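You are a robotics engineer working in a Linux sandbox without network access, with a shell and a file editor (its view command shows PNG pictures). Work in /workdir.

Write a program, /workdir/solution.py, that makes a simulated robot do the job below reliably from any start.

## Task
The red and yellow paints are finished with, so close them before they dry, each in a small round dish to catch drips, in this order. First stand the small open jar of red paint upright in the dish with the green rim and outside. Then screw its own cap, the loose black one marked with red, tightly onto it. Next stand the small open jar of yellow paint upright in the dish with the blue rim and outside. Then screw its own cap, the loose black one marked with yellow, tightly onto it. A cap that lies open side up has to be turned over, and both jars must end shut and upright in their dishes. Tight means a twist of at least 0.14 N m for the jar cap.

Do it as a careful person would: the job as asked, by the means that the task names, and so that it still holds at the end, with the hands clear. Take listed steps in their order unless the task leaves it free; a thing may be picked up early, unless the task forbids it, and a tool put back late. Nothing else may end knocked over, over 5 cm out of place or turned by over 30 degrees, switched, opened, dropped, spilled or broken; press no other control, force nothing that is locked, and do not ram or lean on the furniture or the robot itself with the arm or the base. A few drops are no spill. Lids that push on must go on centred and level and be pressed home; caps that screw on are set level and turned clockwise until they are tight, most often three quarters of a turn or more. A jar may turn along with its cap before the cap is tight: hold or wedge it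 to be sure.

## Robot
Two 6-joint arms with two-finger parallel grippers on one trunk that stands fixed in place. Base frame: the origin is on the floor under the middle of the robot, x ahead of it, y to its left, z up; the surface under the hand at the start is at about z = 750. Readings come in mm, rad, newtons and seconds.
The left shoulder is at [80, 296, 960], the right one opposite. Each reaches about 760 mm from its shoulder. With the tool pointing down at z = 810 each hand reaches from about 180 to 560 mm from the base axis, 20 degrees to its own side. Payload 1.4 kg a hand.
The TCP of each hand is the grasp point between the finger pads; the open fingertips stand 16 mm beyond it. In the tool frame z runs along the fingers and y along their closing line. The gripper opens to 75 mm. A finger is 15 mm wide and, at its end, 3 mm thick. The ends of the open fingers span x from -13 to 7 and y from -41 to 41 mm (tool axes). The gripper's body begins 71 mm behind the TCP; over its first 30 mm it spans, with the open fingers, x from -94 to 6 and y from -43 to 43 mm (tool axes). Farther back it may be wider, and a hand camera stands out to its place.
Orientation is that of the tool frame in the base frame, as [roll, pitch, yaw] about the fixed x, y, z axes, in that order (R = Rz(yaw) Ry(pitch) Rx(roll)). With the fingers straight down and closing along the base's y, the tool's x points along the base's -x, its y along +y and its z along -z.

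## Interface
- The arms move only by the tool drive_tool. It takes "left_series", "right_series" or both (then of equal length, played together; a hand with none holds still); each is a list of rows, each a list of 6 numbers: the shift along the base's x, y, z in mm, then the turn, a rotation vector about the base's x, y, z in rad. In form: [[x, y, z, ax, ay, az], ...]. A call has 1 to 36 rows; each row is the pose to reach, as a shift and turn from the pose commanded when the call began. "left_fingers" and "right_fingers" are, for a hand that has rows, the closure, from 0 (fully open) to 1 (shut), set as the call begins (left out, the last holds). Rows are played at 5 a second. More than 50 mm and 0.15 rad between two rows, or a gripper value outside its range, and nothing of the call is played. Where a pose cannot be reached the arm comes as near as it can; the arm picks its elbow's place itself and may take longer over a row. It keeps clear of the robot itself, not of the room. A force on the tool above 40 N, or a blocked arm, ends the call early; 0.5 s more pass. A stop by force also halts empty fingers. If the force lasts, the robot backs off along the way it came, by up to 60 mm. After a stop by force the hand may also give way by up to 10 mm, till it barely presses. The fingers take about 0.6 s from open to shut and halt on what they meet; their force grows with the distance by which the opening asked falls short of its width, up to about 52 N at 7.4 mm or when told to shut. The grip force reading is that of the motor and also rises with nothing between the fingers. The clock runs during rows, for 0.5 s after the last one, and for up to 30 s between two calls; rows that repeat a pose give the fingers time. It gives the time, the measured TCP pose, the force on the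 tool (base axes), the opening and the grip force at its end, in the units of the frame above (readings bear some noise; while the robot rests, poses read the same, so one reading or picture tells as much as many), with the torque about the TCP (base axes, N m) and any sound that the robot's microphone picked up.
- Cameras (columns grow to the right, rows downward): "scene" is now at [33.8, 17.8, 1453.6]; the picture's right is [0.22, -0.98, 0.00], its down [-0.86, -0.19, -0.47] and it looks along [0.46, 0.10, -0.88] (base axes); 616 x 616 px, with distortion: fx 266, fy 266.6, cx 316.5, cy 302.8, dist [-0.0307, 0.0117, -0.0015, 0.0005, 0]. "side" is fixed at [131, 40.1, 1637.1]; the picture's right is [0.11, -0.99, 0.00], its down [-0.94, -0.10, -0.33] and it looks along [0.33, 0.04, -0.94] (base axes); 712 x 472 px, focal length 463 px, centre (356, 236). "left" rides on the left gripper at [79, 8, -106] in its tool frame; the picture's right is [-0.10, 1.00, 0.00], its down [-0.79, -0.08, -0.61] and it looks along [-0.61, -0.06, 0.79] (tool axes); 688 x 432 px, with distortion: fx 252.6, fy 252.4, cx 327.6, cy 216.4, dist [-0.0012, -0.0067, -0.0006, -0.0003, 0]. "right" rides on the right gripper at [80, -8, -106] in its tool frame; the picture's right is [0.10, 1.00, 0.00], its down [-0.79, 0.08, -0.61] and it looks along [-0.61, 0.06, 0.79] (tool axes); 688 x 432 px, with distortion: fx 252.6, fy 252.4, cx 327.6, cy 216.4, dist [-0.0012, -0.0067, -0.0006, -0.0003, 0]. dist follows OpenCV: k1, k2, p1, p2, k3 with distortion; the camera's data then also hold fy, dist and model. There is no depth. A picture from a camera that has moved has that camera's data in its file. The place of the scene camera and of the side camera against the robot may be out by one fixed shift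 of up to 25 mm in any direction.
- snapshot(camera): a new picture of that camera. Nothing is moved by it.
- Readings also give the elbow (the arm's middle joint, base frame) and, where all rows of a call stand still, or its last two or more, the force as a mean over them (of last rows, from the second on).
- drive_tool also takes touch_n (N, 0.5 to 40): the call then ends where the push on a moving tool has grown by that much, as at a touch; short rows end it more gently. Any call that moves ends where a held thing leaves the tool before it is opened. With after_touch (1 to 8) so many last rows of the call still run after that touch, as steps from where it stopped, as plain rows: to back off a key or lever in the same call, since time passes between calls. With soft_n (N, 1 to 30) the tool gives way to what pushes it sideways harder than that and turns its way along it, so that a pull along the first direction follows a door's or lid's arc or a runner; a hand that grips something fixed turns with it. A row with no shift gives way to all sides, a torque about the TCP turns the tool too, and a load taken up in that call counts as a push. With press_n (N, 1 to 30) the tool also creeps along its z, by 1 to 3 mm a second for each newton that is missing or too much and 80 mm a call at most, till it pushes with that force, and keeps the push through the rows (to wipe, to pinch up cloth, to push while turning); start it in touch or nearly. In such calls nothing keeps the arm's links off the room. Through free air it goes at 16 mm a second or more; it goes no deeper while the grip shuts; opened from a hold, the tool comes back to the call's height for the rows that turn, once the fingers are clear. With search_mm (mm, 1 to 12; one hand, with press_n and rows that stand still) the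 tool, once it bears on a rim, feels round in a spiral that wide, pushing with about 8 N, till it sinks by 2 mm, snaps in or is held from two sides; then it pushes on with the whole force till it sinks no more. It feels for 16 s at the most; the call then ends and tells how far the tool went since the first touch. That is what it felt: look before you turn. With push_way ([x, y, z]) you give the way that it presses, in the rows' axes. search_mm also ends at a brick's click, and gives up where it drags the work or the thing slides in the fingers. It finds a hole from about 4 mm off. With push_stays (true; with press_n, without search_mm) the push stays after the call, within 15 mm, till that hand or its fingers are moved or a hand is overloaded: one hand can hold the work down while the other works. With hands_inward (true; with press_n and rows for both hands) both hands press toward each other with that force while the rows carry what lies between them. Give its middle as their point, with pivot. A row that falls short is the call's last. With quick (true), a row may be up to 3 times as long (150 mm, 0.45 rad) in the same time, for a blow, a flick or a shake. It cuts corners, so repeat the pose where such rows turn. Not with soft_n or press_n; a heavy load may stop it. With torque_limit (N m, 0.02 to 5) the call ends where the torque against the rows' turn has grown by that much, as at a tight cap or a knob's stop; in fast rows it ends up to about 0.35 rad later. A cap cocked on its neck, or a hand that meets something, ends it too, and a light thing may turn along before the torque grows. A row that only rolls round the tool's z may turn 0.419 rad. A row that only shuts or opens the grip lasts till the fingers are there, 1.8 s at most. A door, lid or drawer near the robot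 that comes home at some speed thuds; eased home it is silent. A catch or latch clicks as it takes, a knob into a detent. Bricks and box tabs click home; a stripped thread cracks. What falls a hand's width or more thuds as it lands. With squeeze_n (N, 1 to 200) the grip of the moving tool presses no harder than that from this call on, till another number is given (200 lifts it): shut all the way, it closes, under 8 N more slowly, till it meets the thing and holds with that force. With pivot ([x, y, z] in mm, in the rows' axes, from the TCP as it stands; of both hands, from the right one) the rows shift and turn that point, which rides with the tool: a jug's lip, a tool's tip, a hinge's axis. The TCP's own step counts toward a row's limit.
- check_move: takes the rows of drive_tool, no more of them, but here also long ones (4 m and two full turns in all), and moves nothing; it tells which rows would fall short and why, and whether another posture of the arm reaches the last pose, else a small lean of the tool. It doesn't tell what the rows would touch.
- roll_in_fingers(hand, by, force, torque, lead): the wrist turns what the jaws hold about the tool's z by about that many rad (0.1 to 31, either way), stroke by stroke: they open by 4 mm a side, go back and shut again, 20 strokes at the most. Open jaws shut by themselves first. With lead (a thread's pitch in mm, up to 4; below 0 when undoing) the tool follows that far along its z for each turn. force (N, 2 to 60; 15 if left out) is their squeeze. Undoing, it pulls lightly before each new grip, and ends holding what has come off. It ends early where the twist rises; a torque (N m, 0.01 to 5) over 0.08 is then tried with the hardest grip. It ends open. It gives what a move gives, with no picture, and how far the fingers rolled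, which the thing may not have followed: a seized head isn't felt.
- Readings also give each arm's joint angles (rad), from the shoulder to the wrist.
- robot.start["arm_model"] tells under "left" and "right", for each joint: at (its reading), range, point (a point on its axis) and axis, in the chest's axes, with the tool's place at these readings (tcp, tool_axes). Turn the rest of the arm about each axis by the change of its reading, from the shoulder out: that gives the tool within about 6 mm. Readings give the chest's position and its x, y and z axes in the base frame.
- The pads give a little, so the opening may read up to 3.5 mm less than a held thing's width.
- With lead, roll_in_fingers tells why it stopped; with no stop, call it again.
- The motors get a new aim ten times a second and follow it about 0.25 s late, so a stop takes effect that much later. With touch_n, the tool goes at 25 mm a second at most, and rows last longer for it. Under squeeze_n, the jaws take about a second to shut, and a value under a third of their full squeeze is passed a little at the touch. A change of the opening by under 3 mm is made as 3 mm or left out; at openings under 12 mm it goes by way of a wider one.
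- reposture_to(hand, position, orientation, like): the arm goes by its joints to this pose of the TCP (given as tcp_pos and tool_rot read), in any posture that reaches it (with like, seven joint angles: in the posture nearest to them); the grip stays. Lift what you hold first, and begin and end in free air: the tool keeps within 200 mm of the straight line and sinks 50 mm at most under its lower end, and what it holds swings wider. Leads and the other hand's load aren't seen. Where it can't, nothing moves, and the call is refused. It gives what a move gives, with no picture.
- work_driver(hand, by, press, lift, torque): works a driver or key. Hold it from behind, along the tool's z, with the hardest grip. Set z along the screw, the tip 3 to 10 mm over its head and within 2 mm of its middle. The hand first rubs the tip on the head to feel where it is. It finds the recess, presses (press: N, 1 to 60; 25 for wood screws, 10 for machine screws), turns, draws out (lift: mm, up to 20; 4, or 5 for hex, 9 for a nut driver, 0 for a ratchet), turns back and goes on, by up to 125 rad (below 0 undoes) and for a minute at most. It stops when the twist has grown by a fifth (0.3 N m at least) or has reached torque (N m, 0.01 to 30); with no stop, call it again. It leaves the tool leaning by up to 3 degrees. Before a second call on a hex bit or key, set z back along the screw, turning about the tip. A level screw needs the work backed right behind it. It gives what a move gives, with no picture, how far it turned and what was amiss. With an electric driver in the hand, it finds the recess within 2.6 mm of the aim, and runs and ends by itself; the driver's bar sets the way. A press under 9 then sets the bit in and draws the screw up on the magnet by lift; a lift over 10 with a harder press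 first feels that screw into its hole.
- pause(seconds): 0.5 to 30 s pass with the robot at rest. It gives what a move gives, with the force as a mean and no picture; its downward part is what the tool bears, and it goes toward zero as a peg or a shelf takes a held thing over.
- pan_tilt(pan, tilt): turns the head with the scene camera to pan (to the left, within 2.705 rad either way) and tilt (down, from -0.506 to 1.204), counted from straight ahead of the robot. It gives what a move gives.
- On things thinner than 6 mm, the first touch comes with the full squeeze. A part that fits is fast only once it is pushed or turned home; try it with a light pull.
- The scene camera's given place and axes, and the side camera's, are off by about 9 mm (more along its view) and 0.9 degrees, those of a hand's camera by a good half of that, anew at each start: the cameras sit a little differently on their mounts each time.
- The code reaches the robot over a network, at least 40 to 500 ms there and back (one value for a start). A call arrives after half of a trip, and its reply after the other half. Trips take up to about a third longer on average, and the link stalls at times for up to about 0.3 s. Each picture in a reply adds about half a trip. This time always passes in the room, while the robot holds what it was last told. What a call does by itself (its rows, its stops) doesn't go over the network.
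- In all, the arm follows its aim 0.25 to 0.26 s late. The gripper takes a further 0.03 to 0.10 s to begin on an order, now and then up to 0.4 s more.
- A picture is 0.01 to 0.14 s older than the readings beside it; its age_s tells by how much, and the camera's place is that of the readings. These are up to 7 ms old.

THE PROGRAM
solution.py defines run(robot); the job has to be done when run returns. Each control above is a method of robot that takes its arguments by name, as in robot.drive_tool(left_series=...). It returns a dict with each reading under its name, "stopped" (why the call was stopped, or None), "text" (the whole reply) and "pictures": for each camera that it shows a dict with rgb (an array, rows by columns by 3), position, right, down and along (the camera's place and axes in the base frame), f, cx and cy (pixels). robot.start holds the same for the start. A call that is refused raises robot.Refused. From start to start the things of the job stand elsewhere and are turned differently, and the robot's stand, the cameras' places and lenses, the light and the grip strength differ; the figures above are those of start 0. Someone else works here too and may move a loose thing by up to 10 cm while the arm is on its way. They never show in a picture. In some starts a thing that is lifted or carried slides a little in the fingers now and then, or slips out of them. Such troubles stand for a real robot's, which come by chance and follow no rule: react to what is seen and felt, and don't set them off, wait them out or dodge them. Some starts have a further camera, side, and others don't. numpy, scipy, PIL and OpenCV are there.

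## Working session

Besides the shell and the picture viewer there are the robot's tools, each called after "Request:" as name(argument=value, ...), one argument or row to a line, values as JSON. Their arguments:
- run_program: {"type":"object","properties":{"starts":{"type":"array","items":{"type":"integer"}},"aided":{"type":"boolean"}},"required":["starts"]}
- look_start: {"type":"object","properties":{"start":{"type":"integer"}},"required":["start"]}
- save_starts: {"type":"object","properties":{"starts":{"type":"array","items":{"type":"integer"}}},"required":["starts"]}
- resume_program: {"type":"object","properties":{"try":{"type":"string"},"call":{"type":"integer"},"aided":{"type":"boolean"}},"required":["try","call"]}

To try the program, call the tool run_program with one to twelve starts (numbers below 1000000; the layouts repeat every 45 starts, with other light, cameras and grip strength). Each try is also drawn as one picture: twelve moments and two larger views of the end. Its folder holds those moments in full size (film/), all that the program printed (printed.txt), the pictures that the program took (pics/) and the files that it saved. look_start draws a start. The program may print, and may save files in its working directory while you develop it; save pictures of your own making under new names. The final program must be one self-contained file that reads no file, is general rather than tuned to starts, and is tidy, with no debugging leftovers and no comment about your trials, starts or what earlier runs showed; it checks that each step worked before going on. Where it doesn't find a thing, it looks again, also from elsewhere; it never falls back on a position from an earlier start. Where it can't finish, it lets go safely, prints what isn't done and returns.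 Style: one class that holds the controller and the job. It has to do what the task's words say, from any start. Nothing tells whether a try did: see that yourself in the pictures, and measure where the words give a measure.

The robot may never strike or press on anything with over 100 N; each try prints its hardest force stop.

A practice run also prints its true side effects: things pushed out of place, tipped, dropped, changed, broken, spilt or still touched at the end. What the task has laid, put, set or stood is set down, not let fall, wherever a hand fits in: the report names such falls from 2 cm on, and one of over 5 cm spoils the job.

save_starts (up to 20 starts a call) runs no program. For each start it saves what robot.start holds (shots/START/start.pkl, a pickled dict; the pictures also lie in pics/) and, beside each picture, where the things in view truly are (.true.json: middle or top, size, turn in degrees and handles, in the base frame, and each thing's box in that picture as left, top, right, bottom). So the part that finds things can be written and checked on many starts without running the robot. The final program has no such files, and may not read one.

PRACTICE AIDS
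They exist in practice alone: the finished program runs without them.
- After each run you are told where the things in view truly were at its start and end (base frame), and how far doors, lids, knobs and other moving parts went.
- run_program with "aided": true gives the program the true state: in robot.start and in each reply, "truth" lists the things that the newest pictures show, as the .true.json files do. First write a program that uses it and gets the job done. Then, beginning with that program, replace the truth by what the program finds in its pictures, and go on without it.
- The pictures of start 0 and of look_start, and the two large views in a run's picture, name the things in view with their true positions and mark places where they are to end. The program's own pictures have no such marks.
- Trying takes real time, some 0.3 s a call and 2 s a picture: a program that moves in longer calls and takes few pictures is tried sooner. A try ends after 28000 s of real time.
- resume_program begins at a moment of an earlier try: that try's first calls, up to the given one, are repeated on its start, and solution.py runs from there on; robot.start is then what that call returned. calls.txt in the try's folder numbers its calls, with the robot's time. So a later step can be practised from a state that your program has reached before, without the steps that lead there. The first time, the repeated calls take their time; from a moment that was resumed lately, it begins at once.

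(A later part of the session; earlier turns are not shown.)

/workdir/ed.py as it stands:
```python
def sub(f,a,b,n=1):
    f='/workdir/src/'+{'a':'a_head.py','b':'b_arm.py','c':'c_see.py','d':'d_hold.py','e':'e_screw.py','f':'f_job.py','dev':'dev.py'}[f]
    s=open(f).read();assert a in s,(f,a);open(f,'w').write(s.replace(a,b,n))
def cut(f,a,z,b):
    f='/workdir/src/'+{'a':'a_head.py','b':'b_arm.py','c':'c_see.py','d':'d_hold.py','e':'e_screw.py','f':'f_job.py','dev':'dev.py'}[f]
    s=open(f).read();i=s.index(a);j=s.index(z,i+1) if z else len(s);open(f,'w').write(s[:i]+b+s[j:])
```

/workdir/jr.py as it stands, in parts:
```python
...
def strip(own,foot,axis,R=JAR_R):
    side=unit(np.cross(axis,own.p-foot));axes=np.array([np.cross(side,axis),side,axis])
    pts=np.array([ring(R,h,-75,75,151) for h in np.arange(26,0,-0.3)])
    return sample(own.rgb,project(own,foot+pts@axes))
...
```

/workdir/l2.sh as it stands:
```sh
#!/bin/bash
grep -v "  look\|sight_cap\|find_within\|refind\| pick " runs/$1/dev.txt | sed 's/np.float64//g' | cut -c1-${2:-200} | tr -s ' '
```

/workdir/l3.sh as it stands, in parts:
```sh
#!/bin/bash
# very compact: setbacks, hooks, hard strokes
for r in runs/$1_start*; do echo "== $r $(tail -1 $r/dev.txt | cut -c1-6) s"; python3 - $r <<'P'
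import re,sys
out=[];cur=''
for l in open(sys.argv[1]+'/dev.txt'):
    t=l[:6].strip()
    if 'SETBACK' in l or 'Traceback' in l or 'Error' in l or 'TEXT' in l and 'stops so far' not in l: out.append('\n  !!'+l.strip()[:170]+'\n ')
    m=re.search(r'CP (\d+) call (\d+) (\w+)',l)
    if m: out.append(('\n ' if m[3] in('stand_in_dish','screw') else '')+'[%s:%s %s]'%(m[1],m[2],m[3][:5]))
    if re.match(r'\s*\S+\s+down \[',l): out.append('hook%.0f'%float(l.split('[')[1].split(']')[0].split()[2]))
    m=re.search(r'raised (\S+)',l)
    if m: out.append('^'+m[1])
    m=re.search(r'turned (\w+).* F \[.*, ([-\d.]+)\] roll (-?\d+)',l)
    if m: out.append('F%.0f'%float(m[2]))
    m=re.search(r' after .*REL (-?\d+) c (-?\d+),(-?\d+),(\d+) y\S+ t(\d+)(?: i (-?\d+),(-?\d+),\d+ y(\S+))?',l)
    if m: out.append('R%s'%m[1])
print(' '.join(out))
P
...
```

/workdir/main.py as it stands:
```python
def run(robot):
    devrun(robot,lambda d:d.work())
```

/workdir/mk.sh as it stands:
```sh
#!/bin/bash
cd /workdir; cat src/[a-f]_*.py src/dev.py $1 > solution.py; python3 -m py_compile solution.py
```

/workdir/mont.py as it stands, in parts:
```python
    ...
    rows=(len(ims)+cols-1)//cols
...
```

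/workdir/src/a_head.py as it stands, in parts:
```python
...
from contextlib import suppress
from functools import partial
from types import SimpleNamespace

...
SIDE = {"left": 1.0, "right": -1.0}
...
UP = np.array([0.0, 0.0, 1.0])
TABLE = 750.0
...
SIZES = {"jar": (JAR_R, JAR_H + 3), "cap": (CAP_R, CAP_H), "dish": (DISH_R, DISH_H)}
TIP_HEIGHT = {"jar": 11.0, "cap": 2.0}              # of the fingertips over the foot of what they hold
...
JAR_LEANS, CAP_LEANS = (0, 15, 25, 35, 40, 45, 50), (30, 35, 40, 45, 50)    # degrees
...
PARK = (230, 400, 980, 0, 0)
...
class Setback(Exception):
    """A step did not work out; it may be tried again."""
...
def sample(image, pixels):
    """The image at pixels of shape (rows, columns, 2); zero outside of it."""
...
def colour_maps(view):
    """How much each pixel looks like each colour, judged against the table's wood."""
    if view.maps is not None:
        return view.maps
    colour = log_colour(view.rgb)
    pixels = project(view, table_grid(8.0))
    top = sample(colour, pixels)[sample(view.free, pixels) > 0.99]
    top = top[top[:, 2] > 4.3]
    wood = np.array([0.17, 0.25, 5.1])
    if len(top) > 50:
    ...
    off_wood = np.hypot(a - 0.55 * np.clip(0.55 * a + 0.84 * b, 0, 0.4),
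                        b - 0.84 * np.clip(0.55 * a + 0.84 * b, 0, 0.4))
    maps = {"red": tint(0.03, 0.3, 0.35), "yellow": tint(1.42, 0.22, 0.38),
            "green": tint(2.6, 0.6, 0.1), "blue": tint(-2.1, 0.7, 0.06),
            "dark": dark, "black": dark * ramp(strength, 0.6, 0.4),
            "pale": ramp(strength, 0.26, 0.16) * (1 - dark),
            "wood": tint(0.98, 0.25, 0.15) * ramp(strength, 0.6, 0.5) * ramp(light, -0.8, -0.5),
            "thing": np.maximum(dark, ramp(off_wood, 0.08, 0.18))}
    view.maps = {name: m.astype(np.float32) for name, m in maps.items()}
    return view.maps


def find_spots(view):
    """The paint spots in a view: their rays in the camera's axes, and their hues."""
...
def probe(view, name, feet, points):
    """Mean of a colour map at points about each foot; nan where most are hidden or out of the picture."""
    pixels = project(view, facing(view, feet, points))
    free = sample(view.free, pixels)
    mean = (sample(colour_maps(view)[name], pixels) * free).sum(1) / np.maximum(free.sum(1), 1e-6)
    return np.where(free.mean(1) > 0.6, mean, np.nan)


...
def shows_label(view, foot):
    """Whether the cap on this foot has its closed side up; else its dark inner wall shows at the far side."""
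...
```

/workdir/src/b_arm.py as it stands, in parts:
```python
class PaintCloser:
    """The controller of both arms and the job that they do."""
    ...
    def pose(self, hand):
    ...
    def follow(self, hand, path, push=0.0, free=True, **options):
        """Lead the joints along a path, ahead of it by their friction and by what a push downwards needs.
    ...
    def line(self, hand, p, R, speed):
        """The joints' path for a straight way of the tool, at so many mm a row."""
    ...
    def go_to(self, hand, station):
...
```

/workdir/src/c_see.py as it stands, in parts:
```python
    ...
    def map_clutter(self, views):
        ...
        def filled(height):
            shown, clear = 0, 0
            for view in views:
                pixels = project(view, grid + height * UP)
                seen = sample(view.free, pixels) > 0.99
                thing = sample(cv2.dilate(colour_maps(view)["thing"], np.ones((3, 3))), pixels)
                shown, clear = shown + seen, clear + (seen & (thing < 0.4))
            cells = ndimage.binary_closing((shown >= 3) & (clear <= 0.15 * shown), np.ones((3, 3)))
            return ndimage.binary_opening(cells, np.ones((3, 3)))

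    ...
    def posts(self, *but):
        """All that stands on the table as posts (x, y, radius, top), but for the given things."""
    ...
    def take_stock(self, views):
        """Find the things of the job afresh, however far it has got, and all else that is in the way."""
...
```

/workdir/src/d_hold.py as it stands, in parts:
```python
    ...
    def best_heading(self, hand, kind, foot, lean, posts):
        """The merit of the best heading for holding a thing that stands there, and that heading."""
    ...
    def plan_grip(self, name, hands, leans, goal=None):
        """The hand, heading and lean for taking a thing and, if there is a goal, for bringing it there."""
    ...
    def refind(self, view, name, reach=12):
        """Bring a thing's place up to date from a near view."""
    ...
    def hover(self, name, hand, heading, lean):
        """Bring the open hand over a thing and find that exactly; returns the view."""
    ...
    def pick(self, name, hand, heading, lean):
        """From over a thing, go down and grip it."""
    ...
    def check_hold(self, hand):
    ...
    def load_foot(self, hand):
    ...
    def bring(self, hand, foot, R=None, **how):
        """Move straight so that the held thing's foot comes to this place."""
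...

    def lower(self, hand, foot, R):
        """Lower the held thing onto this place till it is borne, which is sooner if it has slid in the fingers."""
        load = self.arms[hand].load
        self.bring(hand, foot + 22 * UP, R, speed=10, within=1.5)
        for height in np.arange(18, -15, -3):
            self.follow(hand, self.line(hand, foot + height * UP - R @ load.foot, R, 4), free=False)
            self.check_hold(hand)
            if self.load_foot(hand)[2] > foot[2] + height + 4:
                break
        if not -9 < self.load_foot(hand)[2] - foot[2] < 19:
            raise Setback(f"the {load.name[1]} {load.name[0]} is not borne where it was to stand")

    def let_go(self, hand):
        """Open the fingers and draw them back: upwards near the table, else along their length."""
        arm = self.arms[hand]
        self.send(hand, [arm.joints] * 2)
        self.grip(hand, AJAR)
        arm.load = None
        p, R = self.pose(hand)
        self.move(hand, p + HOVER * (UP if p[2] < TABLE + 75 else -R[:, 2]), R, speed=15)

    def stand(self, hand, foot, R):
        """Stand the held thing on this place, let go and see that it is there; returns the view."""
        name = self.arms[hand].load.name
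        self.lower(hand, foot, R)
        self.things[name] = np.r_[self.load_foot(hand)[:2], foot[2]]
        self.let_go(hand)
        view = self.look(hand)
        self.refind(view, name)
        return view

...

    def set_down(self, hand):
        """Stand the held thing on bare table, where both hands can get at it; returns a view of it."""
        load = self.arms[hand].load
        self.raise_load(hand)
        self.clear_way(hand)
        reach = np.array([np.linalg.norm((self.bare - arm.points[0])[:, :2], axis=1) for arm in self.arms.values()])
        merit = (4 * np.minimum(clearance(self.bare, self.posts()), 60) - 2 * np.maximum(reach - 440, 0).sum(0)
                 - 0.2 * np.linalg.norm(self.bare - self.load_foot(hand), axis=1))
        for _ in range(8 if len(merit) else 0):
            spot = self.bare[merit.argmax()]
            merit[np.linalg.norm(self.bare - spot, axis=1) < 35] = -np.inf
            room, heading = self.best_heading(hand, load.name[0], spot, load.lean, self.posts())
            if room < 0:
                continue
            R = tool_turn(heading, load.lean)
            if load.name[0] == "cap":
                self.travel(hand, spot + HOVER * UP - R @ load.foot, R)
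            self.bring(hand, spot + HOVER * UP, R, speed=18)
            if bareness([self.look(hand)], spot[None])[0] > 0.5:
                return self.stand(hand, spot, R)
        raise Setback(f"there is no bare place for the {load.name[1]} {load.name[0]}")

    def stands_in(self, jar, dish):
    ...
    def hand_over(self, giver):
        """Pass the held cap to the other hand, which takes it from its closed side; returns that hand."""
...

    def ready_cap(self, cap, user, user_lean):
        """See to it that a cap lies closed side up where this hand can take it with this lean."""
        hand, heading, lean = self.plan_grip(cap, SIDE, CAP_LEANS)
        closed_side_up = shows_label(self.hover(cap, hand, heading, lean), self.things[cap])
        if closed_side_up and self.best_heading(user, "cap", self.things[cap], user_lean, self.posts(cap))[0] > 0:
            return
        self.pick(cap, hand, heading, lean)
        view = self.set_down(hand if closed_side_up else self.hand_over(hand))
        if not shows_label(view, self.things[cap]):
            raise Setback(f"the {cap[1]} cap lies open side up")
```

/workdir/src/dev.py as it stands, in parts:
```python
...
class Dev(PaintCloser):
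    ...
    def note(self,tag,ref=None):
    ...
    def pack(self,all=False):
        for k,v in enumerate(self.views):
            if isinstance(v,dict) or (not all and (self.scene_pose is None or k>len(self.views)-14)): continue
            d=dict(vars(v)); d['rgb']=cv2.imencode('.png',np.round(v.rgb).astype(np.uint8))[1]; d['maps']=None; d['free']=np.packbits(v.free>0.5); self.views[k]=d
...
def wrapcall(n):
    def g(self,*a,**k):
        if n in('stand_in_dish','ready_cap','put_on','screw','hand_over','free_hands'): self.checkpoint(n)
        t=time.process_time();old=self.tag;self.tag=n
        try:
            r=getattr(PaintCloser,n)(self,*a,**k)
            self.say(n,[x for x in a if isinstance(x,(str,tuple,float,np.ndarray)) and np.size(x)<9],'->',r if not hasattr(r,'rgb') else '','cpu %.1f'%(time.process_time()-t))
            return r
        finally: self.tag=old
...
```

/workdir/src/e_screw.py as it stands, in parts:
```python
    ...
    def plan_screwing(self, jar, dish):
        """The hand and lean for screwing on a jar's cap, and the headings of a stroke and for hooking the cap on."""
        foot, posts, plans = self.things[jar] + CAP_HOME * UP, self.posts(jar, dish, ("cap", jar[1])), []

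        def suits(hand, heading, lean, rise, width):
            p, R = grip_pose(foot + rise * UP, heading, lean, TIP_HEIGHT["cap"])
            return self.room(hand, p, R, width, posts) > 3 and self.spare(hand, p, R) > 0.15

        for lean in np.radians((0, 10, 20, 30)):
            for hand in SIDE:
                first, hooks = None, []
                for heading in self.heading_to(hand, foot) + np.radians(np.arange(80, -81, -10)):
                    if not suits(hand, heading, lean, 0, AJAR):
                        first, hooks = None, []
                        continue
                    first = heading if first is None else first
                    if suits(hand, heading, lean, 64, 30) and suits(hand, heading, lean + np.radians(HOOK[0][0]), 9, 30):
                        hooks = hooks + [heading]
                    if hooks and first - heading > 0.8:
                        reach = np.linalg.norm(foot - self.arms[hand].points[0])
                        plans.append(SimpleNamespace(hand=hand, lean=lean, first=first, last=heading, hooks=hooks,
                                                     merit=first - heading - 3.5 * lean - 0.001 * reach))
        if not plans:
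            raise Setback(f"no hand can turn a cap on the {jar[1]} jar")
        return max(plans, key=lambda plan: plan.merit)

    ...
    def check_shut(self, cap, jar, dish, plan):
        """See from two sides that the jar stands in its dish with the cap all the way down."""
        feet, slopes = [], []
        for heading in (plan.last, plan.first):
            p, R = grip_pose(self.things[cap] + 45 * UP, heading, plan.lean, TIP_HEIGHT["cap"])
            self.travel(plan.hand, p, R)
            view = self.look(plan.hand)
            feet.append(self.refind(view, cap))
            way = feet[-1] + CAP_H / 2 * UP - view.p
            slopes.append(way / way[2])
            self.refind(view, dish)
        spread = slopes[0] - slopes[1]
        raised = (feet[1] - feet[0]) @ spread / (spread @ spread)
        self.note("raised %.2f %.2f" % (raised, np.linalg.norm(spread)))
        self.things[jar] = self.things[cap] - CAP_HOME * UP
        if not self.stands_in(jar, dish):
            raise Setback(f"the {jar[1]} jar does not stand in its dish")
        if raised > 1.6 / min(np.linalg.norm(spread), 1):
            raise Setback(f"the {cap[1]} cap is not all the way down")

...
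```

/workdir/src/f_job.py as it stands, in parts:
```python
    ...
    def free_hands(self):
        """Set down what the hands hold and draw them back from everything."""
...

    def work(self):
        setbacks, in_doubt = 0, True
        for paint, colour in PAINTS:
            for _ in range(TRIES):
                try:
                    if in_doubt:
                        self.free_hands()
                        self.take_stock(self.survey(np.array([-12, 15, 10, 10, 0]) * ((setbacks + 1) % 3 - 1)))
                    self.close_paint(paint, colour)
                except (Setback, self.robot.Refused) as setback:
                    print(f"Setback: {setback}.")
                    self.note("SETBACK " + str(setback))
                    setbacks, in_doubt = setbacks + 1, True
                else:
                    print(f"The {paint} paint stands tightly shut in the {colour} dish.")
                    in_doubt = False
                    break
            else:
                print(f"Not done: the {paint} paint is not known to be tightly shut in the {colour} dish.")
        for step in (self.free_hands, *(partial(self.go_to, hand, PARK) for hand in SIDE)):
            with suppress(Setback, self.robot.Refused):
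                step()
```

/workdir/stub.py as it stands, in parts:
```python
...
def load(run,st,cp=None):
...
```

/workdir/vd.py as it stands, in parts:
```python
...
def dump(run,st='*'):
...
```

```bash
cd /workdir && ./l3.sh 054; grep -n "SETBACK\|plan_grip\|plan_screw\|find_within.*-> \[\|CP " runs/054_start15/dev.txt | sed 's/np.float64//g' | cut -c1-200 | tr -s ' '
```

```text
== runs/054_start15 1110.6 s
[0:0 free_] 
 [1:32 stand] [2:222 ready] [3:229 hand_] [4:268 put_o] hook-6 
 [5:286 screw] F14 R-151 F14 R58 F16 R56 F30 R40 F31 R41 F31 R40 ^-0.85 
 [6:374 stand] 
  !!496.0   SETBACK the blue dish is not where it was [296.81 -66.32  66.73] hd -57.3 tilt [ 0.5 -1.5] F [2.2, -3.4, -0.9] roll -7 30.2
  [7:433 free_] 
 [8:481 stand] [9:856 ready] [10:866 hand_] [11:906 put_o] 
  !!773.4 SETBACK no hand can get at the yellow cap
  [12:930 free_] [13:1268 ready] [14:1371 put_o] hook-6 
 [15:1392 screw] F14 R51 F14 R-74 F16 R-128 F16 R-128 F28 R-137 F31 R-136 F32 R-136 ^0.48 [16:1485 free_]
1: 0.0 CP 0 call 0 free_hands
3: 62.7 find_within ['dish', 'green'] -> [325.21 125.5 750. ] cpu 2.4
6: 62.7 find_within ['jar', 'red'] -> [516.33 26.67 750. ] cpu 2.4
7: 62.7 find_within ['cap', 'red'] -> [512.67 108. 750. ] cpu 4.5
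8: 62.7 find_within ['dish', 'blue'] -> [296. -69.5 750. ] cpu 2.0
11: 62.7 find_within ['jar', 'yellow'] -> [601.83 -11.83 750. ] cpu 2.6
12: 62.7 find_within ['cap', 'yellow'] -> [606. 108. 750.] cpu 4.2
13: 62.7 CP 1 call 32 stand_in_dish
14: 62.7 plan_grip [('jar', 'red'), (0, 15, 25, 35, 40, 45, 50), ('dish', 'green')] -> ['right', (0.6213889174310966), (0.4363323129985824)] cpu 3.8
26: 158.6 plan_screwing [('jar', 'red'), ('dish', 'green')] -> namespace(hand='left', lean=(0.0), first=(0.8122427523435033), last=(-1.9802840508474238), hooks=[(0.8122427523435033), (0.63770982714407
27: 158.6 CP 2 call 222 ready_cap
28: 158.6 plan_grip [('cap', 'red'), (30, 35, 40, 45, 50)] -> ['left', (-0.401232582004427), (0.5235987755982988)] cpu 2.5
34: 184.3 CP 3 call 229 hand_over
46: 257.0 CP 4 call 268 put_on
47: 257.0 plan_grip [('cap', 'red')] -> ['left', (-0.7509573184730561), (0.0)] cpu 0.1
60: 300.5 CP 5 call 286 screw
110: 453.4 CP 6 call 374 stand_in_dish
111: 457.6 plan_grip [('jar', 'yellow'), (0, 15, 25, 35, 40, 45, 50), ('dish', 'blue')] -> ['left', (-0.17323534915578082), (0.6981317007977318)] cpu 5.1
118: 496.0 SETBACK the blue dish is not where it was [296.81 -66.32 66.73] hd -57.3 tilt [ 0.5 -1.5] F [2.2, -3.4, -0.9] roll -7 30.2 
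119: 496.0 CP 7 call 433 free_hands
138: 585.7 find_within ['dish', 'green'] -> [325.74 125.32 750. ] cpu 2.8
139: 585.7 find_within ['cap', 'red', array([305.74, 346.74]), array([105.32, 146.32]), 786.0] -> [329.59 130.74 786. ] cpu 0.0
140: 585.7 find_within ['dish', 'blue'] -> [259.44 -0.33 750. ] cpu 2.2
143: 585.7 find_within ['jar', 'yellow'] -> [367. 5. 750.] cpu 2.3
144: 585.7 find_within ['cap', 'yellow'] -> [606.33 107.5 750. ] cpu 5.5
145: 585.7 CP 8 call 481 stand_in_dish
146: 585.7 plan_grip [('jar', 'yellow'), (0, 15, 25, 35, 40, 45, 50), ('dish', 'blue')] -> ['left', (-0.8528964753633549), (0.0)] cpu 2.4
158: 650.6 plan_screwing [('jar', 'yellow'), ('dish', 'blue')] -> namespace(hand='left', lean=(0.0), first=(0.40978524384471204), last=(-2.0336757089473494), hooks=[(0.40978524384471204), (-0.46287938
159: 650.6 CP 9 call 856 ready_cap
160: 650.6 plan_grip [('cap', 'yellow'), (30, 35, 40, 45, 50)] -> ['left', (-0.3388233092836809), (0.5235987755982988)] cpu 3.1
166: 698.6 CP 10 call 866 hand_over
178: 773.4 CP 11 call 906 put_on
179: 773.4 SETBACK no hand can get at the yellow cap
180: 773.4 CP 12 call 930 free_hands
194: 845.7 find_within ['dish', 'green'] -> [325.5 125.5 750. ] cpu 2.9
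195: 845.7 find_within ['cap', 'red', array([305.5, 346.5]), array([105.5, 146.5]), 786.0] -> [328.7 132.9 786. ] cpu 0.0
196: 845.7 find_within ['dish', 'blue'] -> [259.86 -0.71 750. ] cpu 1.8
198: 845.7 find_within ['jar', 'yellow', array([239.86, 280.86]), array([-20.71, 20.29]), 758.0] -> [260.66 -2.31 758. ] cpu 0.0
199: 845.7 find_within ['cap', 'yellow'] -> [262. -99.5 750. ] cpu 5.1
200: 845.7 plan_screwing [('jar', 'yellow'), ('dish', 'blue')] -> namespace(hand='right', lean=(0.0), first=(1.850590408183942), last=(-0.4183376194086864), hooks=[(1.850590408183942), (1.676057482984
201: 845.7 CP 13 call 1268 ready_cap
202: 845.7 plan_grip [('cap', 'yellow'), (30, 35, 40, 45, 50)] -> ['left', (-1.1028526107448353), (0.5235987755982988)] cpu 1.2
206: 899.6 CP 14 call 1371 put_on
207: 899.6 plan_grip [('cap', 'yellow')] -> ['right', (0.6078539471634555), (0.0)] cpu 0.0
220: 944.9 CP 15 call 1392 screw
277:1110.6 CP 16 call 1485 free_hands
```

```bash
cd /workdir && cat > x.py <<'E'
from vd import *
c=dump(54,15)
last=None
for i,v in enumerate(c.V):
    for t in v.truth or []:
        if 'dish' in t['name'] and t['centre'][1]<60:
            s=(t['centre'],t['yaw'])
            if s!=last: print(i,v.time,v.tag,s)
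            last=s
E
./py x.py; cat ed.py; cat py
```

```text
0 9.8  ([296.0, -70.0, 765.0], 30.0)
26 274.9 pick ([260.0, -1.0, 765.0], 29.0)
100 979.9 screw ([260.0, -1.0, 765.0], 28.0)
109 1057.6 screw ([260.0, -1.0, 765.0], 27.0)
115 1096.1 screw ([260.0, -1.0, 765.0], 26.0)
def sub(f,a,b,n=1):
    f='/workdir/src/'+{'a':'a_head.py','b':'b_arm.py','c':'c_see.py','d':'d_hold.py','e':'e_screw.py','f':'f_job.py','dev':'dev.py'}[f]
    s=open(f).read();assert a in s,(f,a);open(f,'w').write(s.replace(a,b,n))
def cut(f,a,z,b):
    f='/workdir/src/'+{'a':'a_head.py','b':'b_arm.py','c':'c_see.py','d':'d_hold.py','e':'e_screw.py','f':'f_job.py','dev':'dev.py'}[f]
    s=open(f).read();i=s.index(a);j=s.index(z,i+1) if z else len(s);open(f,'w').write(s[:i]+b+s[j:])
#!/bin/bash
cd /workdir; PYTHONPATH=/workdir:$PYTHONPATH python3 "$@"
```

```bash
cd /workdir && cat > x.py <<'E'
import resource,tracemalloc,time
def rss(): return resource.getrusage(resource.RUSAGE_SELF).ru_maxrss//1024
from vd import *
print('import',rss())
D=pickle.load(open('runs/054_start15/dump.pkl','rb'));V=[]
for d in D['views'][:13]:
    v=SimpleNamespace(**d);v.rgb=cv2.imdecode(v.rgb,1).astype(np.float32);v.free=np.unpackbits(v.free)[:v.rgb.shape[0]*v.rgb.shape[1]].reshape(v.rgb.shape[:2]).astype(np.float32);V.append(v)
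c=PaintCloser.__new__(PaintCloser);vars(c).update(D['state']);del D
tracemalloc.start()
for f,n in ((lambda:find_spots(V[0]),'spots0'),(lambda:find_spots(V[3]),'spots'),(lambda:colour_maps(V[3]),'maps'),(lambda:c.take_stock(V),'stock')):
    tracemalloc.reset_peak();t=time.process_time();f();print(n,[x>>20 for x in tracemalloc.get_traced_memory()],'%.2f s'%(time.process_time()-t),rss())
print(c.things)
E
./py x.py
```

```text
import 91
spots0 [0, 99] 0.50 s 299
spots [0, 99] 0.21 s 299
maps [10, 30] 0.04 s 299
stock [135, 161] 22.03 s 359
{('dish', 'green'): array([325. , 125.5, 750. ]), ('jar', 'red'): array([516.33,  26.67, 750.  ]), ('cap', 'red'): array([513.33, 109.  , 750.  ]), ('dish', 'blue'): array([296. , -69.5, 750. ]), ('jar', 'yellow'): array([602., -11., 750.]), ('cap', 'yellow'): array([606. , 108.5, 750. ])}
```

```bash
cd /workdir && grep -h "SETBACK" runs/0[3-5]*/dev.txt | sed 's/^ *[0-9.]* *//; s/\[.*//; s/[0-9.]* mm/N mm/' | sort | uniq -c | sort -rn; grep -l "slipped\|has slid" runs/*/dev.txt
```

```text
     10 SETBACK the red cap does not get tight
      6 SETBACK the left arm cannot reach along its way
      5 SETBACK the yellow cap does not get tight
      3 SETBACK the yellow jar is not borne where it was to stand 
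      3 SETBACK the left arm stopped in row 3 (left hand): the arm was blocked; the commanded pose is now the measured one
      1 SETBACK the blue dish is not where it was 
      1 SETBACK the blue dish is not where it was
      1 SETBACK no hand can get at the yellow cap
runs/021_start0/dev.txt
runs/021_start10/dev.txt
runs/021_start2/dev.txt
```

```bash
cd /workdir && grep -h -B6 -A3 "slipped\|has slid" runs/021_start*/dev.txt | sed 's/np.float64//g' | cut -c1-170 | tr -s ' ' | head -50; cat > x.py <<'E'
# how far things slid, by the height at which they were borne
import glob,re
for f in sorted(glob.glob('runs/05[2-4]*/dev.txt')):
    out=[]
    for l in open(f):
        if ' lower ' in l: out.append(l.strip()[:90])
    print(f,len(out))
E
grep -h " lower " runs/053_start0/dev.txt | head -3
```

```text
 193.4 look 22 left spots 7 7 d [-0.09 -0.6 -0.39] [-0.02 -0.1 -0.13]
 193.4 refind [('cap', 'red')] -> [322.81 46.95 750. ] cpu 0.1
 200.2 pick [('cap', 'red'), 'left', (-0.7669654124145991), (0.0)] -> None cpu 0.4
 200.2 sight_cap [] -> 2.5826612028852898 cpu 0.0
 212.1 look 24 left spots 11 10 d [ 0.34 -0.4 0.29] [-0.1 -0.05 -0.2 ]
 212.1 sight_cap [] -> 2.486072315029383 cpu 0.0
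 212.1 SETBACK the red cap has slid in the fingers [334.65 178.13 100.02] hd 55.2 tilt [-0.7 0.2] F [3.1, -1.0, 0.3] roll 11 31.3 
 218.8 look 25 left spots 7 6 d [ 0.55 0.34 -0.41] [-0.01 -0.08 0.23]
 226.9 lower ['left', array([280., 80., 750.])] -> 749.5334328326709 cpu 0.1
 231.8 look 26 left spots 5 5 d [ 0.32 -0.01 -0.03] [-0.03 -0.1 -0.06]
--
 338.3 look 42 left spots 1 1 d [0. 0. 0.] [0. 0. 0.]
 338.3 refind [('cap', 'red')] -> [281.72 78.84 750. ] cpu 0.0
 343.0 pick [('cap', 'red'), 'left', (-0.779412915839892), (0.0)] -> None cpu 0.3
 343.0 sight_cap [] -> 2.321398046197353 cpu 0.0
 356.3 look 44 left spots 10 10 d [ 1. 0.72 -0.31] [ 0.1 -0.06 0.34]
 356.3 sight_cap [] -> 1.4337208778404373 cpu 0.0
 356.3 SETBACK the red cap has slid in the fingers [332.65 178.87 99.09] hd 56.0 tilt [-0. -0.4] F [2.9, -0.8, -1.0] roll 7 31.3 
 362.9 look 45 left spots 8 8 d [ 0.85 0.27 -0.15] [ 0.03 -0.05 0.22]
 369.6 lower ['left', array([310., 60., 750.])] -> 749.843601581777 cpu 0.0
 374.4 look 46 left spots 9 9 d [-0.29 0.08 -0.4 ] [ 0.02 0.06 -0.01]
--
 480.7 look 62 left spots 6 6 d [ 0.58 0.17 -0.24] [-0.05 -0.05 0.08]
 480.7 refind [('cap', 'red')] -> [311.25 58.5 750. ] cpu 0.0
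 490.9 pick [('cap', 'red'), 'left', (-0.7636052778312044), (0.0)] -> None cpu 0.3
 490.9 sight_cap [] -> 4.016026920007164 cpu 0.0
 506.3 look 64 left spots 10 8 d [0.15 0.61 0.08] [ 0.08 -0.05 0.15]
 506.3 sight_cap [] -> 2.965367224776347 cpu 0.0
 506.3 SETBACK the red cap has slid in the fingers [329.45 179.75 99.67] hd 55.8 tilt [-0.1 -0.2] F [0.5, -1.0, -1.6] roll 5 31.3 
 512.9 look 65 left spots 6 6 d [ 0.39 -0.02 -0.05] [0.01 0.03 0.01]
 522.1 lower ['left', array([280., 80., 750.])] -> 750.0600304792687 cpu 0.1
 526.9 look 66 left spots 5 5 d [-1.11 -0.34 0.22] [-0.11 -0.01 -0.21]
--
 178.1 look 22 left spots 5 5 d [ 1.03 0.4 -0.11] [ 0.07 -0.12 -0.01]
 178.1 refind [('cap', 'red')] -> [380.63 0.93 750. ] cpu 0.1
 184.9 pick [('cap', 'red'), 'left', (-0.7494317585922206), (0.0)] -> None cpu 0.3
 184.9 sight_cap [] -> 3.2542706982944396 cpu 0.0
 197.1 look 24 left spots 15 12 d [ 1.03 -0.08 -0.14] [ 0.12 -0.25 -0.03]
 197.1 sight_cap [] -> 1.8446619684315544 cpu 0.0
 197.1 SETBACK the red cap has slid in the fingers [266. 148.07 98.5 ] hd 43.2 tilt [-0.3 -0.2] F [0.2, -0.4, 0.9] roll 5 31.1 
 203.2 look 25 left spots 12 10 d [ 0.94 0.59 -1.06] [ 0.13 -0.13 0.2 ]
 211.3 lower ['left', array([310., 50., 750.])] -> 748.8825880612486 cpu 0.1
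 216.0 look 26 left spots 10 9 d [ 0.52 0.12 -0.17] [-0.05 -0.07 -0.01]
--
 323.1 look 42 left spots 7 7 d [ 0.16 -0.5 0.03] [ 0. -0.05 -0.11]
 323.1 refind [('cap', 'red')] -> [309.83 47.21 750. ] cpu 0.0
 327.6 pick [('cap', 'red'), 'left', (-0.7895790115458532), (0.0)] -> None cpu 0.3
 327.6 sight_cap [] -> 3.3814239275455806 cpu 0.0
 342.7 look 44 left spots 12 11 d [ 0.73 0.7 -0.15] [0.06 0. 0.25]
 342.7 sight_cap [] -> 1.7579185924774152 cpu 0.0
 152.4 lower ['right', array([329.88, 175.5 , 758.  ])] -> None cpu 0.1
 270.6 lower ['right', array([320.,  50., 750.])] -> None cpu 0.1
 514.5 lower ['right', array([338.25, -53.78, 758.  ])] -> None cpu 0.1
```

```bash
cd /workdir && cp -r src src_053 && cat > x.py <<'E'
from ed import *
# colour maps as bytes
sub('a','''    view.maps = {name: m.astype(np.float32) for name, m in maps.items()}''','''    view.maps = {name: np.round(255 * m).astype(np.uint8) for name, m in maps.items()}''')
sub('a','''"""How much each pixel looks like each colour, judged against the table's wood."""''','''"""From 0 to 255: how much each pixel looks like each colour, judged against the table's wood."""''')
sub('a','''    mean = (sample(colour_maps(view)[name], pixels) * free).sum(1) / np.maximum(free.sum(1), 1e-6)''','''    mean = (sample(colour_maps(view)[name], pixels) * free).sum(1) / np.maximum(255 * free.sum(1), 1e-6)''')
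sub('c','''(seen & (thing < 0.4))''','''(seen & (thing < 100))''')
# lowering
cut('d','    def lower(self','    def let_go','''    def lower(self, hand, foot, R):
        """Lower the held thing onto this place till it is borne; True if that is at a height that fits.

        It is borne sooner if it has slid in the fingers.
        """
        load = self.arms[hand].load
        most_slide = SIZES[load.name[0]][1] - TIP_HEIGHT[load.name[0]] + 2
        self.bring(hand, foot + (most_slide + 6) * UP, R, speed=10, within=1.5)
        for height in np.arange(most_slide + 2, -15, -3):
            self.follow(hand, self.line(hand, foot + height * UP - R @ load.foot, R, 4), free=False)
            self.check_hold(hand)
            if self.load_foot(hand)[2] > foot[2] + height + 4:
                break
        return -9 < self.load_foot(hand)[2] - foot[2] < most_slide

''')
sub('d','''        self.lower(hand, foot, R)
        self.things[name]''','''        if not self.lower(hand, foot, R):
            raise Setback(f"the {name[1]} {name[0]} is not borne where it was to stand")
        self.things[name]''')
# a place that the next hand can use
sub('d','''    def set_down(self, hand):
        """Stand the held thing on bare table, where both hands can get at it; returns a view of it."""''','''    def set_down(self, hand, suits=lambda spot: True):
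        """Stand the held thing on bare table at a spot that suits, between the hands if it can; returns a view."""''')
sub('d','''        for _ in range(8 if len(merit) else 0):''','''        for _ in range(16 if len(merit) else 0):''')
sub('d','''            if room < 0:
                continue''','''            if room < 0 or not suits(spot):
                continue''')
cut('d','    def ready_cap',None,'''    def ready_cap(self, cap, user, user_lean):
        """See to it that a cap lies closed side up where this hand can take it with this lean."""
        def suits(spot):
            return self.best_heading(user, "cap", spot, user_lean, self.posts(cap))[0] > 0

        hand, heading, lean = self.plan_grip(cap, SIDE, CAP_LEANS)
        closed_side_up = shows_label(self.hover(cap, hand, heading, lean), self.things[cap])
        if closed_side_up and suits(self.things[cap]):
            return
        self.pick(cap, hand, heading, lean)
        view = self.set_down(hand if closed_side_up else self.hand_over(hand), suits)
        if not shows_label(view, self.things[cap]):
            raise Setback(f"the {cap[1]} cap lies open side up")
''')
sub('e','''        for lean in np.radians((0, 10, 20, 30)):
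            for hand in SIDE:''','''        for lean in np.radians((0, 10, 20, 30)):
            if any(plan.first - plan.last > 2 for plan in plans):
                break
            for hand in SIDE:''')
sub('e','''            self.refind(view, dish)
''','')
sub('e','''        if not self.stands_in(jar, dish):
            raise Setback(f"the {jar[1]} jar does not stand in its dish")
        if raised > 1.6 / min(np.linalg.norm(spread), 1):''','''        doubt = 1.6 / min(np.linalg.norm(spread), 1)
        if raised < -3.5 - doubt or not self.stands_in(jar, dish):
            raise Setback(f"the {jar[1]} jar does not stand in its dish")
        if raised > doubt:''')
cut('f','        for step in (self.free_hands',None,'''        self.withdraw()
''')
sub('f','''    def work(self):''','''    def withdraw(self):
        """Free the hands, if need be by standing what they hold on whatever is under it, and park them."""
        with suppress(Setback, self.robot.Refused):
            self.free_hands()
        for hand, arm in self.arms.items():
            with suppress(Setback, self.robot.Refused):
                if arm.load:
                    self.lower(hand, np.r_[self.load_foot(hand)[:2], TABLE], self.pose(hand)[1])
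                    self.let_go(hand)
                self.go_to(hand, PARK)

    def work(self):''')
sub('a','from functools import partial\n','')
sub('dev',"""            r=getattr(PaintCloser,n)(self,*a,**k)
""","""            r=getattr(PaintCloser,n)(self,*a,**k)
            if n=='lower': self.note('borne',a[1])
""")
sub('dev',"k>len(self.views)-14","k>len(self.views)-(14 if self.tag in('','free_hands') else 2)")
E
./py x.py && ./mk.sh main.py && sed -i "s/    m=re.search(r'raised/    if re.match(r'\\\\s*\\\\S+\\\\s+borne \\\\[',l): out.append('b%.0f'%float(l.split('[')[1].split(']')[0].split()[2]))\n    m=re.search(r'raised/" l3.sh && grep -n borne l3.sh
```

```text
12:    if re.match(r'\s*\S+\s+borne \[',l): out.append('b%.0f'%float(l.split('[')[1].split(']')[0].split()[2]))
```

Request:
run_program(
  starts=[6,1,2,11,18,48,53,64],
  aided=true,
)

```text
start 6: the program ran to its end; ended at 978 s after 482 calls; force stops 0; side effects: none; picture: runs/055_start6/film.png
truly, at the start (base frame, mm): 
truly, at the end (base frame, mm): paint jar middle [313.0, 131.0, 776.0], turned -53.0 degrees; mixing dish middle [311.0, 128.0, 765.0], turned 87.0 degrees; paint jar middle [395.0, -64.0, 776.0], turned -4.0 degrees; mixing dish middle [396.0, -66.0, 765.0], turned -162.0 degrees; jar cap middle [313.0, 131.0, 791.0], turned 34.0 degrees; number block middle [495.0, 392.0, 767.0], turned -78.0 degrees; number block middle [499.0, 454.0, 767.0], turned -95.0 degrees; number block middle [499.0, 330.0, 767.0], turned -93.0 degrees; letter block middle [564.0, 398.0, 767.0], turned -99.0 degrees; letter block middle [560.0, 460.0, 767.0], turned -83.0 degrees; letter block middle [560.0, 336.0, 767.0], turned -86.0 degrees; crayon middle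 [530.0, 255.0, 754.0], turned 3.0 degrees; fine brush middle [551.0, -335.0, 759.0], turned 0.0 degrees; thick brush middle [551.0, -357.0, 761.0], turned 0.0 degrees; crayon middle [536.0, 231.0, 754.0], turned -4.0 degrees; round brush middle [551.0, -313.0, 760.0], turned 0.0 degrees
The red paint stands tightly shut in the green dish.
The yellow paint stands tightly shut in the blue dish.

start 1: the program ran to its end; ended at 872 s after 525 calls; force stops 0; side effects: none; picture: runs/055_start1/film.png
truly, at the start (base frame, mm): 
truly, at the end (base frame, mm): paint jar middle [402.0, 118.0, 776.0], turned 25.0 degrees; mixing dish middle [406.0, 112.0, 765.0], turned 48.0 degrees; paint jar middle [329.0, -141.0, 776.0], turned 28.0 degrees; mixing dish middle [331.0, -142.0, 765.0], turned -132.0 degrees; jar cap middle [329.0, -141.0, 791.0], turned 152.0 degrees; jar cap middle [402.0, 118.0, 791.0], turned 36.0 degrees; number block middle [549.0, 404.0, 767.0], turned -95.0 degrees; number block middle [545.0, 342.0, 767.0], turned -78.0 degrees; fine brush middle [601.0, -385.0, 759.0], turned 0.0 degrees; round brush middle [601.0, -363.0, 760.0], turned 0.0 degrees; number block middle [549.0, 280.0, 767.0], turned -93.0 degrees; thick brush middle [601.0, -407.0, 761.0], turned 0.0 degrees; brush rest middle [645.0, -385.0, 758.0], turned -90.0 degrees
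The red paint stands tightly shut in the green dish.
The yellow paint stands tightly shut in the blue dish.

start 2: the program ran to its end; ended at 978 s after 523 calls; force stops 0; side effects: none; picture: runs/055_start2/film.png
truly, at the start (base frame, mm): 
truly, at the end (base frame, mm): paint jar middle [391.0, 87.0, 776.0], turned 99.0 degrees; mixing dish middle [392.0, 81.0, 765.0], turned -171.0 degrees; paint jar middle [295.0, -136.0, 776.0], turned 57.0 degrees; mixing dish middle [297.0, -137.0, 765.0], turned 113.0 degrees; jar cap middle [295.0, -136.0, 791.0], turned 158.0 degrees; number block middle [549.0, 404.0, 767.0], turned -95.0 degrees; number block middle [545.0, 342.0, 767.0], turned -78.0 degrees; jar cap middle [391.0, 87.0, 791.0], turned 32.0 degrees; number block middle [549.0, 280.0, 767.0], turned -93.0 degrees; fine brush middle [601.0, -385.0, 759.0], turned 0.0 degrees; round brush middle [601.0, -363.0, 760.0], turned 0.0 degrees; thick brush middle [601.0, -407.0, 761.0], turned 0.0 degrees; letter block middle [610.0, 410.0, 767.0], turned -83.0 degrees
The red paint stands tightly shut in the green dish.
The yellow paint stands tightly shut in the blue dish.

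start 11: the program ran to its end; ended at 1003 s after 628 calls; force stops 0; side effects: none; picture: runs/055_start11/film.png
truly, at the start (base frame, mm): 
truly, at the end (base frame, mm): paint jar middle [295.0, 52.0, 776.0], turned 79.0 degrees; mixing dish middle [291.0, 45.0, 765.0], turned -45.0 degrees; paint jar middle [249.0, -161.0, 776.0], turned 154.0 degrees; mixing dish middle [252.0, -160.0, 765.0], turned -135.0 degrees; jar cap middle [249.0, -161.0, 791.0], turned 147.0 degrees; number block middle [499.0, 354.0, 767.0], turned -95.0 degrees; number block middle [495.0, 292.0, 767.0], turned -78.0 degrees; number block middle [499.0, 230.0, 767.0], turned -93.0 degrees; letter block middle [560.0, 360.0, 767.0], turned -83.0 degrees; jar cap middle [295.0, 52.0, 791.0], turned 162.0 degrees; letter block middle [564.0, 298.0, 767.0], turned -99.0 degrees; fine brush middle [551.0, -435.0, 759.0], turned 0.0 degrees; round brush middle [551.0, -413.0, 760.0], turned 0.0 degrees; thick brush middle [551.0, -457.0, 761.0], turned 0.0 degrees; letter block middle [560.0, 236.0, 767.0], turned -86.0 degrees; jar cap middle [519.0, -176.0, 783.0], turned -55.0 degrees
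The red paint stands tightly shut in the green dish.
The yellow paint stands tightly shut in the blue dish.

start 18: the program ran to its end; ended at 899 s after 605 calls; force stops 0; side effects: none; picture: runs/055_start18/film.png
truly, at the start (base frame, mm): 
truly, at the end (base frame, mm): paint jar middle [242.0, 92.0, 776.0], turned 8.0 degrees; mixing dish middle [244.0, 87.0, 765.0], turned 164.0 degrees; paint jar middle [394.0, -146.0, 776.0], turned -16.0 degrees; mixing dish middle [397.0, -148.0, 765.0], turned 20.0 degrees; jar cap middle [394.0, -146.0, 791.0], turned 138.0 degrees; number block middle [499.0, 354.0, 767.0], turned -95.0 degrees; jar cap middle [242.0, 92.0, 791.0], turned -158.0 degrees; number block middle [495.0, 292.0, 767.0], turned -78.0 degrees; fine brush middle [551.0, -435.0, 759.0], turned 0.0 degrees; round brush middle [551.0, -413.0, 760.0], turned 0.0 degrees; thick brush middle [551.0, -457.0, 761.0], turned 0.0 degrees; jar cap middle [519.0, -176.0, 783.0], turned -55.0 degrees; number block middle [499.0, 230.0, 767.0], turned -93.0 degrees; paint jar middle [519.0, -176.0, 768.0], turned -55.0 degrees; letter block middle [560.0, 360.0, 767.0], turned -83.0 degrees; brush rest middle [595.0, -435.0, 758.0], turned -90.0 degrees
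The red paint stands tightly shut in the green dish.
The yellow paint stands tightly shut in the blue dish.

start 48: the program ran to its end; ended at 958 s after 433 calls; force stops 0; side effects: none; picture: runs/055_start48/film.png
truly, at the start (base frame, mm): 
truly, at the end (base frame, mm): paint jar middle [396.0, 97.0, 776.0], turned -37.0 degrees; mixing dish middle [395.0, 91.0, 765.0], turned -130.0 degrees; paint jar middle [344.0, -45.0, 776.0], turned 12.0 degrees; mixing dish middle [348.0, -44.0, 765.0], turned -85.0 degrees; number block middle [495.0, 392.0, 767.0], turned -78.0 degrees; number block middle [499.0, 454.0, 767.0], turned -95.0 degrees; number block middle [499.0, 330.0, 767.0], turned -93.0 degrees; fine brush middle [551.0, -335.0, 759.0], turned 0.0 degrees; thick brush middle [551.0, -357.0, 761.0], turned 0.0 degrees; jar cap middle [396.0, 97.0, 791.0], turned -110.0 degrees; round brush middle [551.0, -313.0, 760.0], turned 0.0 degrees; letter block middle [564.0, 398.0, 767.0], turned -99.0 degrees; letter block middle [560.0, 460.0, 767.0], turned -83.0 degrees; letter block middle [560.0, 336.0, 767.0], turned -86.0 degrees; crayon middle [530.0, 255.0, 754.0], turned 3.0 degrees; jar cap middle [344.0, -45.0, 791.0], turned 163.0 degrees
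The red paint stands tightly shut in the green dish.
The yellow paint stands tightly shut in the blue dish.

start 53: the program ran to its end; ended at 929 s after 540 calls; force stops 0; side effects: none; picture: runs/055_start53/film.png
truly, at the start (base frame, mm): 
truly, at the end (base frame, mm): paint jar middle [324.0, 93.0, 776.0], turned 30.0 degrees; mixing dish middle [323.0, 89.0, 765.0], turned -69.0 degrees; paint jar middle [317.0, -170.0, 776.0], turned 24.0 degrees; mixing dish middle [318.0, -170.0, 765.0], turned -149.0 degrees; jar cap middle [317.0, -170.0, 791.0], turned 142.0 degrees; jar cap middle [324.0, 93.0, 791.0], turned 19.0 degrees; number block middle [549.0, 354.0, 767.0], turned -95.0 degrees; number block middle [545.0, 292.0, 767.0], turned -78.0 degrees; number block middle [549.0, 230.0, 767.0], turned -93.0 degrees; letter block middle [610.0, 360.0, 767.0], turned -83.0 degrees; fine brush middle [601.0, -435.0, 759.0], turned 0.0 degrees; round brush middle [601.0, -413.0, 760.0], turned 0.0 degrees; thick brush middle [601.0, -457.0, 761.0], turned 0.0 degrees; jar cap middle [569.0, -176.0, 783.0], turned -55.0 degrees; letter block middle [614.0, 298.0, 767.0], turned -99.0 degrees
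The red paint stands tightly shut in the green dish.
The yellow paint stands tightly shut in the blue dish.

start 64: the program ran to its end; ended at 935 s after 415 calls; force stops 0; side effects: none; picture: runs/055_start64/film.png
truly, at the start (base frame, mm): 
truly, at the end (base frame, mm): paint jar middle [448.0, 71.0, 776.0], turned -1.0 degrees; mixing dish middle [447.0, 66.0, 765.0], turned 16.0 degrees; paint jar middle [464.0, -111.0, 776.0], turned 1.0 degrees; mixing dish middle [467.0, -113.0, 765.0], turned 142.0 degrees; number block middle [549.0, 404.0, 767.0], turned -95.0 degrees; number block middle [545.0, 342.0, 767.0], turned -78.0 degrees; number block middle [549.0, 280.0, 767.0], turned -93.0 degrees; jar cap middle [464.0, -111.0, 791.0], turned 144.0 degrees; fine brush middle [601.0, -385.0, 759.0], turned 0.0 degrees; jar cap middle [448.0, 71.0, 791.0], turned 35.0 degrees; letter block middle [610.0, 410.0, 767.0], turned -83.0 degrees; round brush middle [601.0, -363.0, 760.0], turned 0.0 degrees; thick brush middle [601.0, -407.0, 761.0], turned 0.0 degrees; letter block middle [614.0, 348.0, 767.0], turned -99.0 degrees
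The red paint stands tightly shut in the green dish.
The yellow paint stands tightly shut in the blue dish.
```

```bash
cd /workdir && ./l3.sh 055
```

```text
== runs/055_start1  865.4 s
[0:0 free_] 
 [1:32 stand] b1 [2:78 ready] [3:86 hand_] b-2 [4:129 put_o] hook-7 
 [5:145 screw] F14 R179 F16 R28 F15 R25 F29 R10 F29 R10 F30 R11 ^-1.50 
 [6:232 stand] b0 [7:372 ready] [8:380 hand_] b-2 [9:423 put_o] hook-6 
 [10:442 screw] F12 R-77 F14 R136 F13 R133 F30 R124 F31 R124 F31 R124 ^0.58 [11:524 free_]
== runs/055_start11  995.5 s
[0:0 free_] 
 [1:32 stand] b0 [2:139 ready] [3:148 hand_] b1 [4:183 put_o] hook-7 
 [5:202 screw] F14 R-60 F15 R146 F15 R99 F31 R83 F30 R83 F31 R83 ^-1.27 
 [6:286 stand] b1 [7:472 ready] [8:480 hand_] b0 [9:519 put_o] hook-7 
 [10:533 screw] F13 R-118 F15 R88 F16 R3 F18 R3 F31 R-6 F32 R-7 F32 R-7 ^0.49 [11:627 free_]
== runs/055_start18  893.4 s
[0:0 free_] 
 [1:32 stand] b1 [2:242 ready] [3:249 hand_] b-1 [4:286 put_o] hook1 hook1 hook-5 
 [5:312 screw] F14 R32 F16 R-94 F14 R-150 F15 R-152 F31 R-165 F32 R-165 F30 R-166 ^-0.34 
 [6:407 stand] b1 [7:450 ready] [8:459 hand_] b-2 [9:499 put_o] hook-7 
 [10:514 screw] F15 R-47 F13 R165 F16 R162 F32 R154 F31 R154 F31 R154 ^0.36 [11:604 free_]
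== runs/055_start2  971.3 s
[0:0 free_] 
 [1:32 stand] b1 [2:73 ready] [3:80 hand_] b2 [4:114 put_o] hook-7 
 [5:133 screw] F16 R170 F16 R14 F16 R-51 F31 R-66 F30 R-66 F32 R-67 ^-1.65 
 [6:224 stand] b-0 [7:375 ready] [8:384 hand_] b1 [9:421 put_o] hook-6 
 [10:436 screw] F14 R-99 F15 R112 F15 R111 F31 R101 F31 R101 F30 R101 ^0.45 [11:522 free_]
== runs/055_start48  950.7 s
[0:0 free_] 
 [1:32 stand] b0 [2:68 ready] [3:76 hand_] b1 [4:114 put_o] hook-6 
 [5:132 screw] F17 R-176 F16 R28 F16 R-56 F15 R-58 F29 R-73 F29 R-73 F30 R-73 ^-0.44 
 [6:234 stand] b-2 [7:280 ready] [8:287 hand_] b1 [9:322 put_o] hook-6 
 [10:344 screw] F14 R-49 F16 R162 F15 R159 F31 R151 F31 R151 F31 R151 ^0.37 [11:432 free_]
== runs/055_start53  922.0 s
[0:0 free_] 
 [1:32 stand] b1 [2:98 ready] [3:105 hand_] b-1 [4:145 put_o] hook-6 
 [5:162 screw] F14 R156 F14 R6 F17 R4 F31 R-12 F31 R-12 F31 R-11 ^-0.42 
 [6:249 stand] b-1 [7:399 ready] [8:409 hand_] b0 [9:446 put_o] hook-6 
 [10:461 screw] F13 R-82 F13 R132 F14 R128 F30 R119 F31 R119 F31 R118 ^0.45 [11:539 free_]
== runs/055_start6  970.7 s
[0:0 free_] 
 [1:32 stand] b-1 [2:152 ready] [3:160 hand_] b1 [4:199 put_o] hook-6 
 [5:216 screw] F16 R-104 F14 R105 F16 R102 F30 R87 F31 R88 F30 R87 ^-0.75 
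 [6:303 stand] b-1 [7:341 ready] [8:349 hand_] b1 [9:385 put_o] hook-7 
 [10:400 screw] F14 R-43 F14 R168 F16 R167 F30 R159 F32 R159 F30 R159 ^-0.28 [11:481 free_]
== runs/055_start64  928.1 s
[0:0 free_] 
 [1:32 stand] b0 [2:71 ready] [3:79 hand_] b2 [4:116 put_o] hook-7 
 [5:131 screw] F15 R-156 F15 R55 F16 R50 F29 R35 F30 R36 F30 R36 ^-0.63 
 [6:222 stand] b-0 [7:260 ready] [8:270 hand_] b2 [9:310 put_o] hook-7 
 [10:328 screw] F14 R-59 F15 R152 F15 R151 F30 R142 F30 R142 F30 R143 ^-0.23 [11:414 free_]
```

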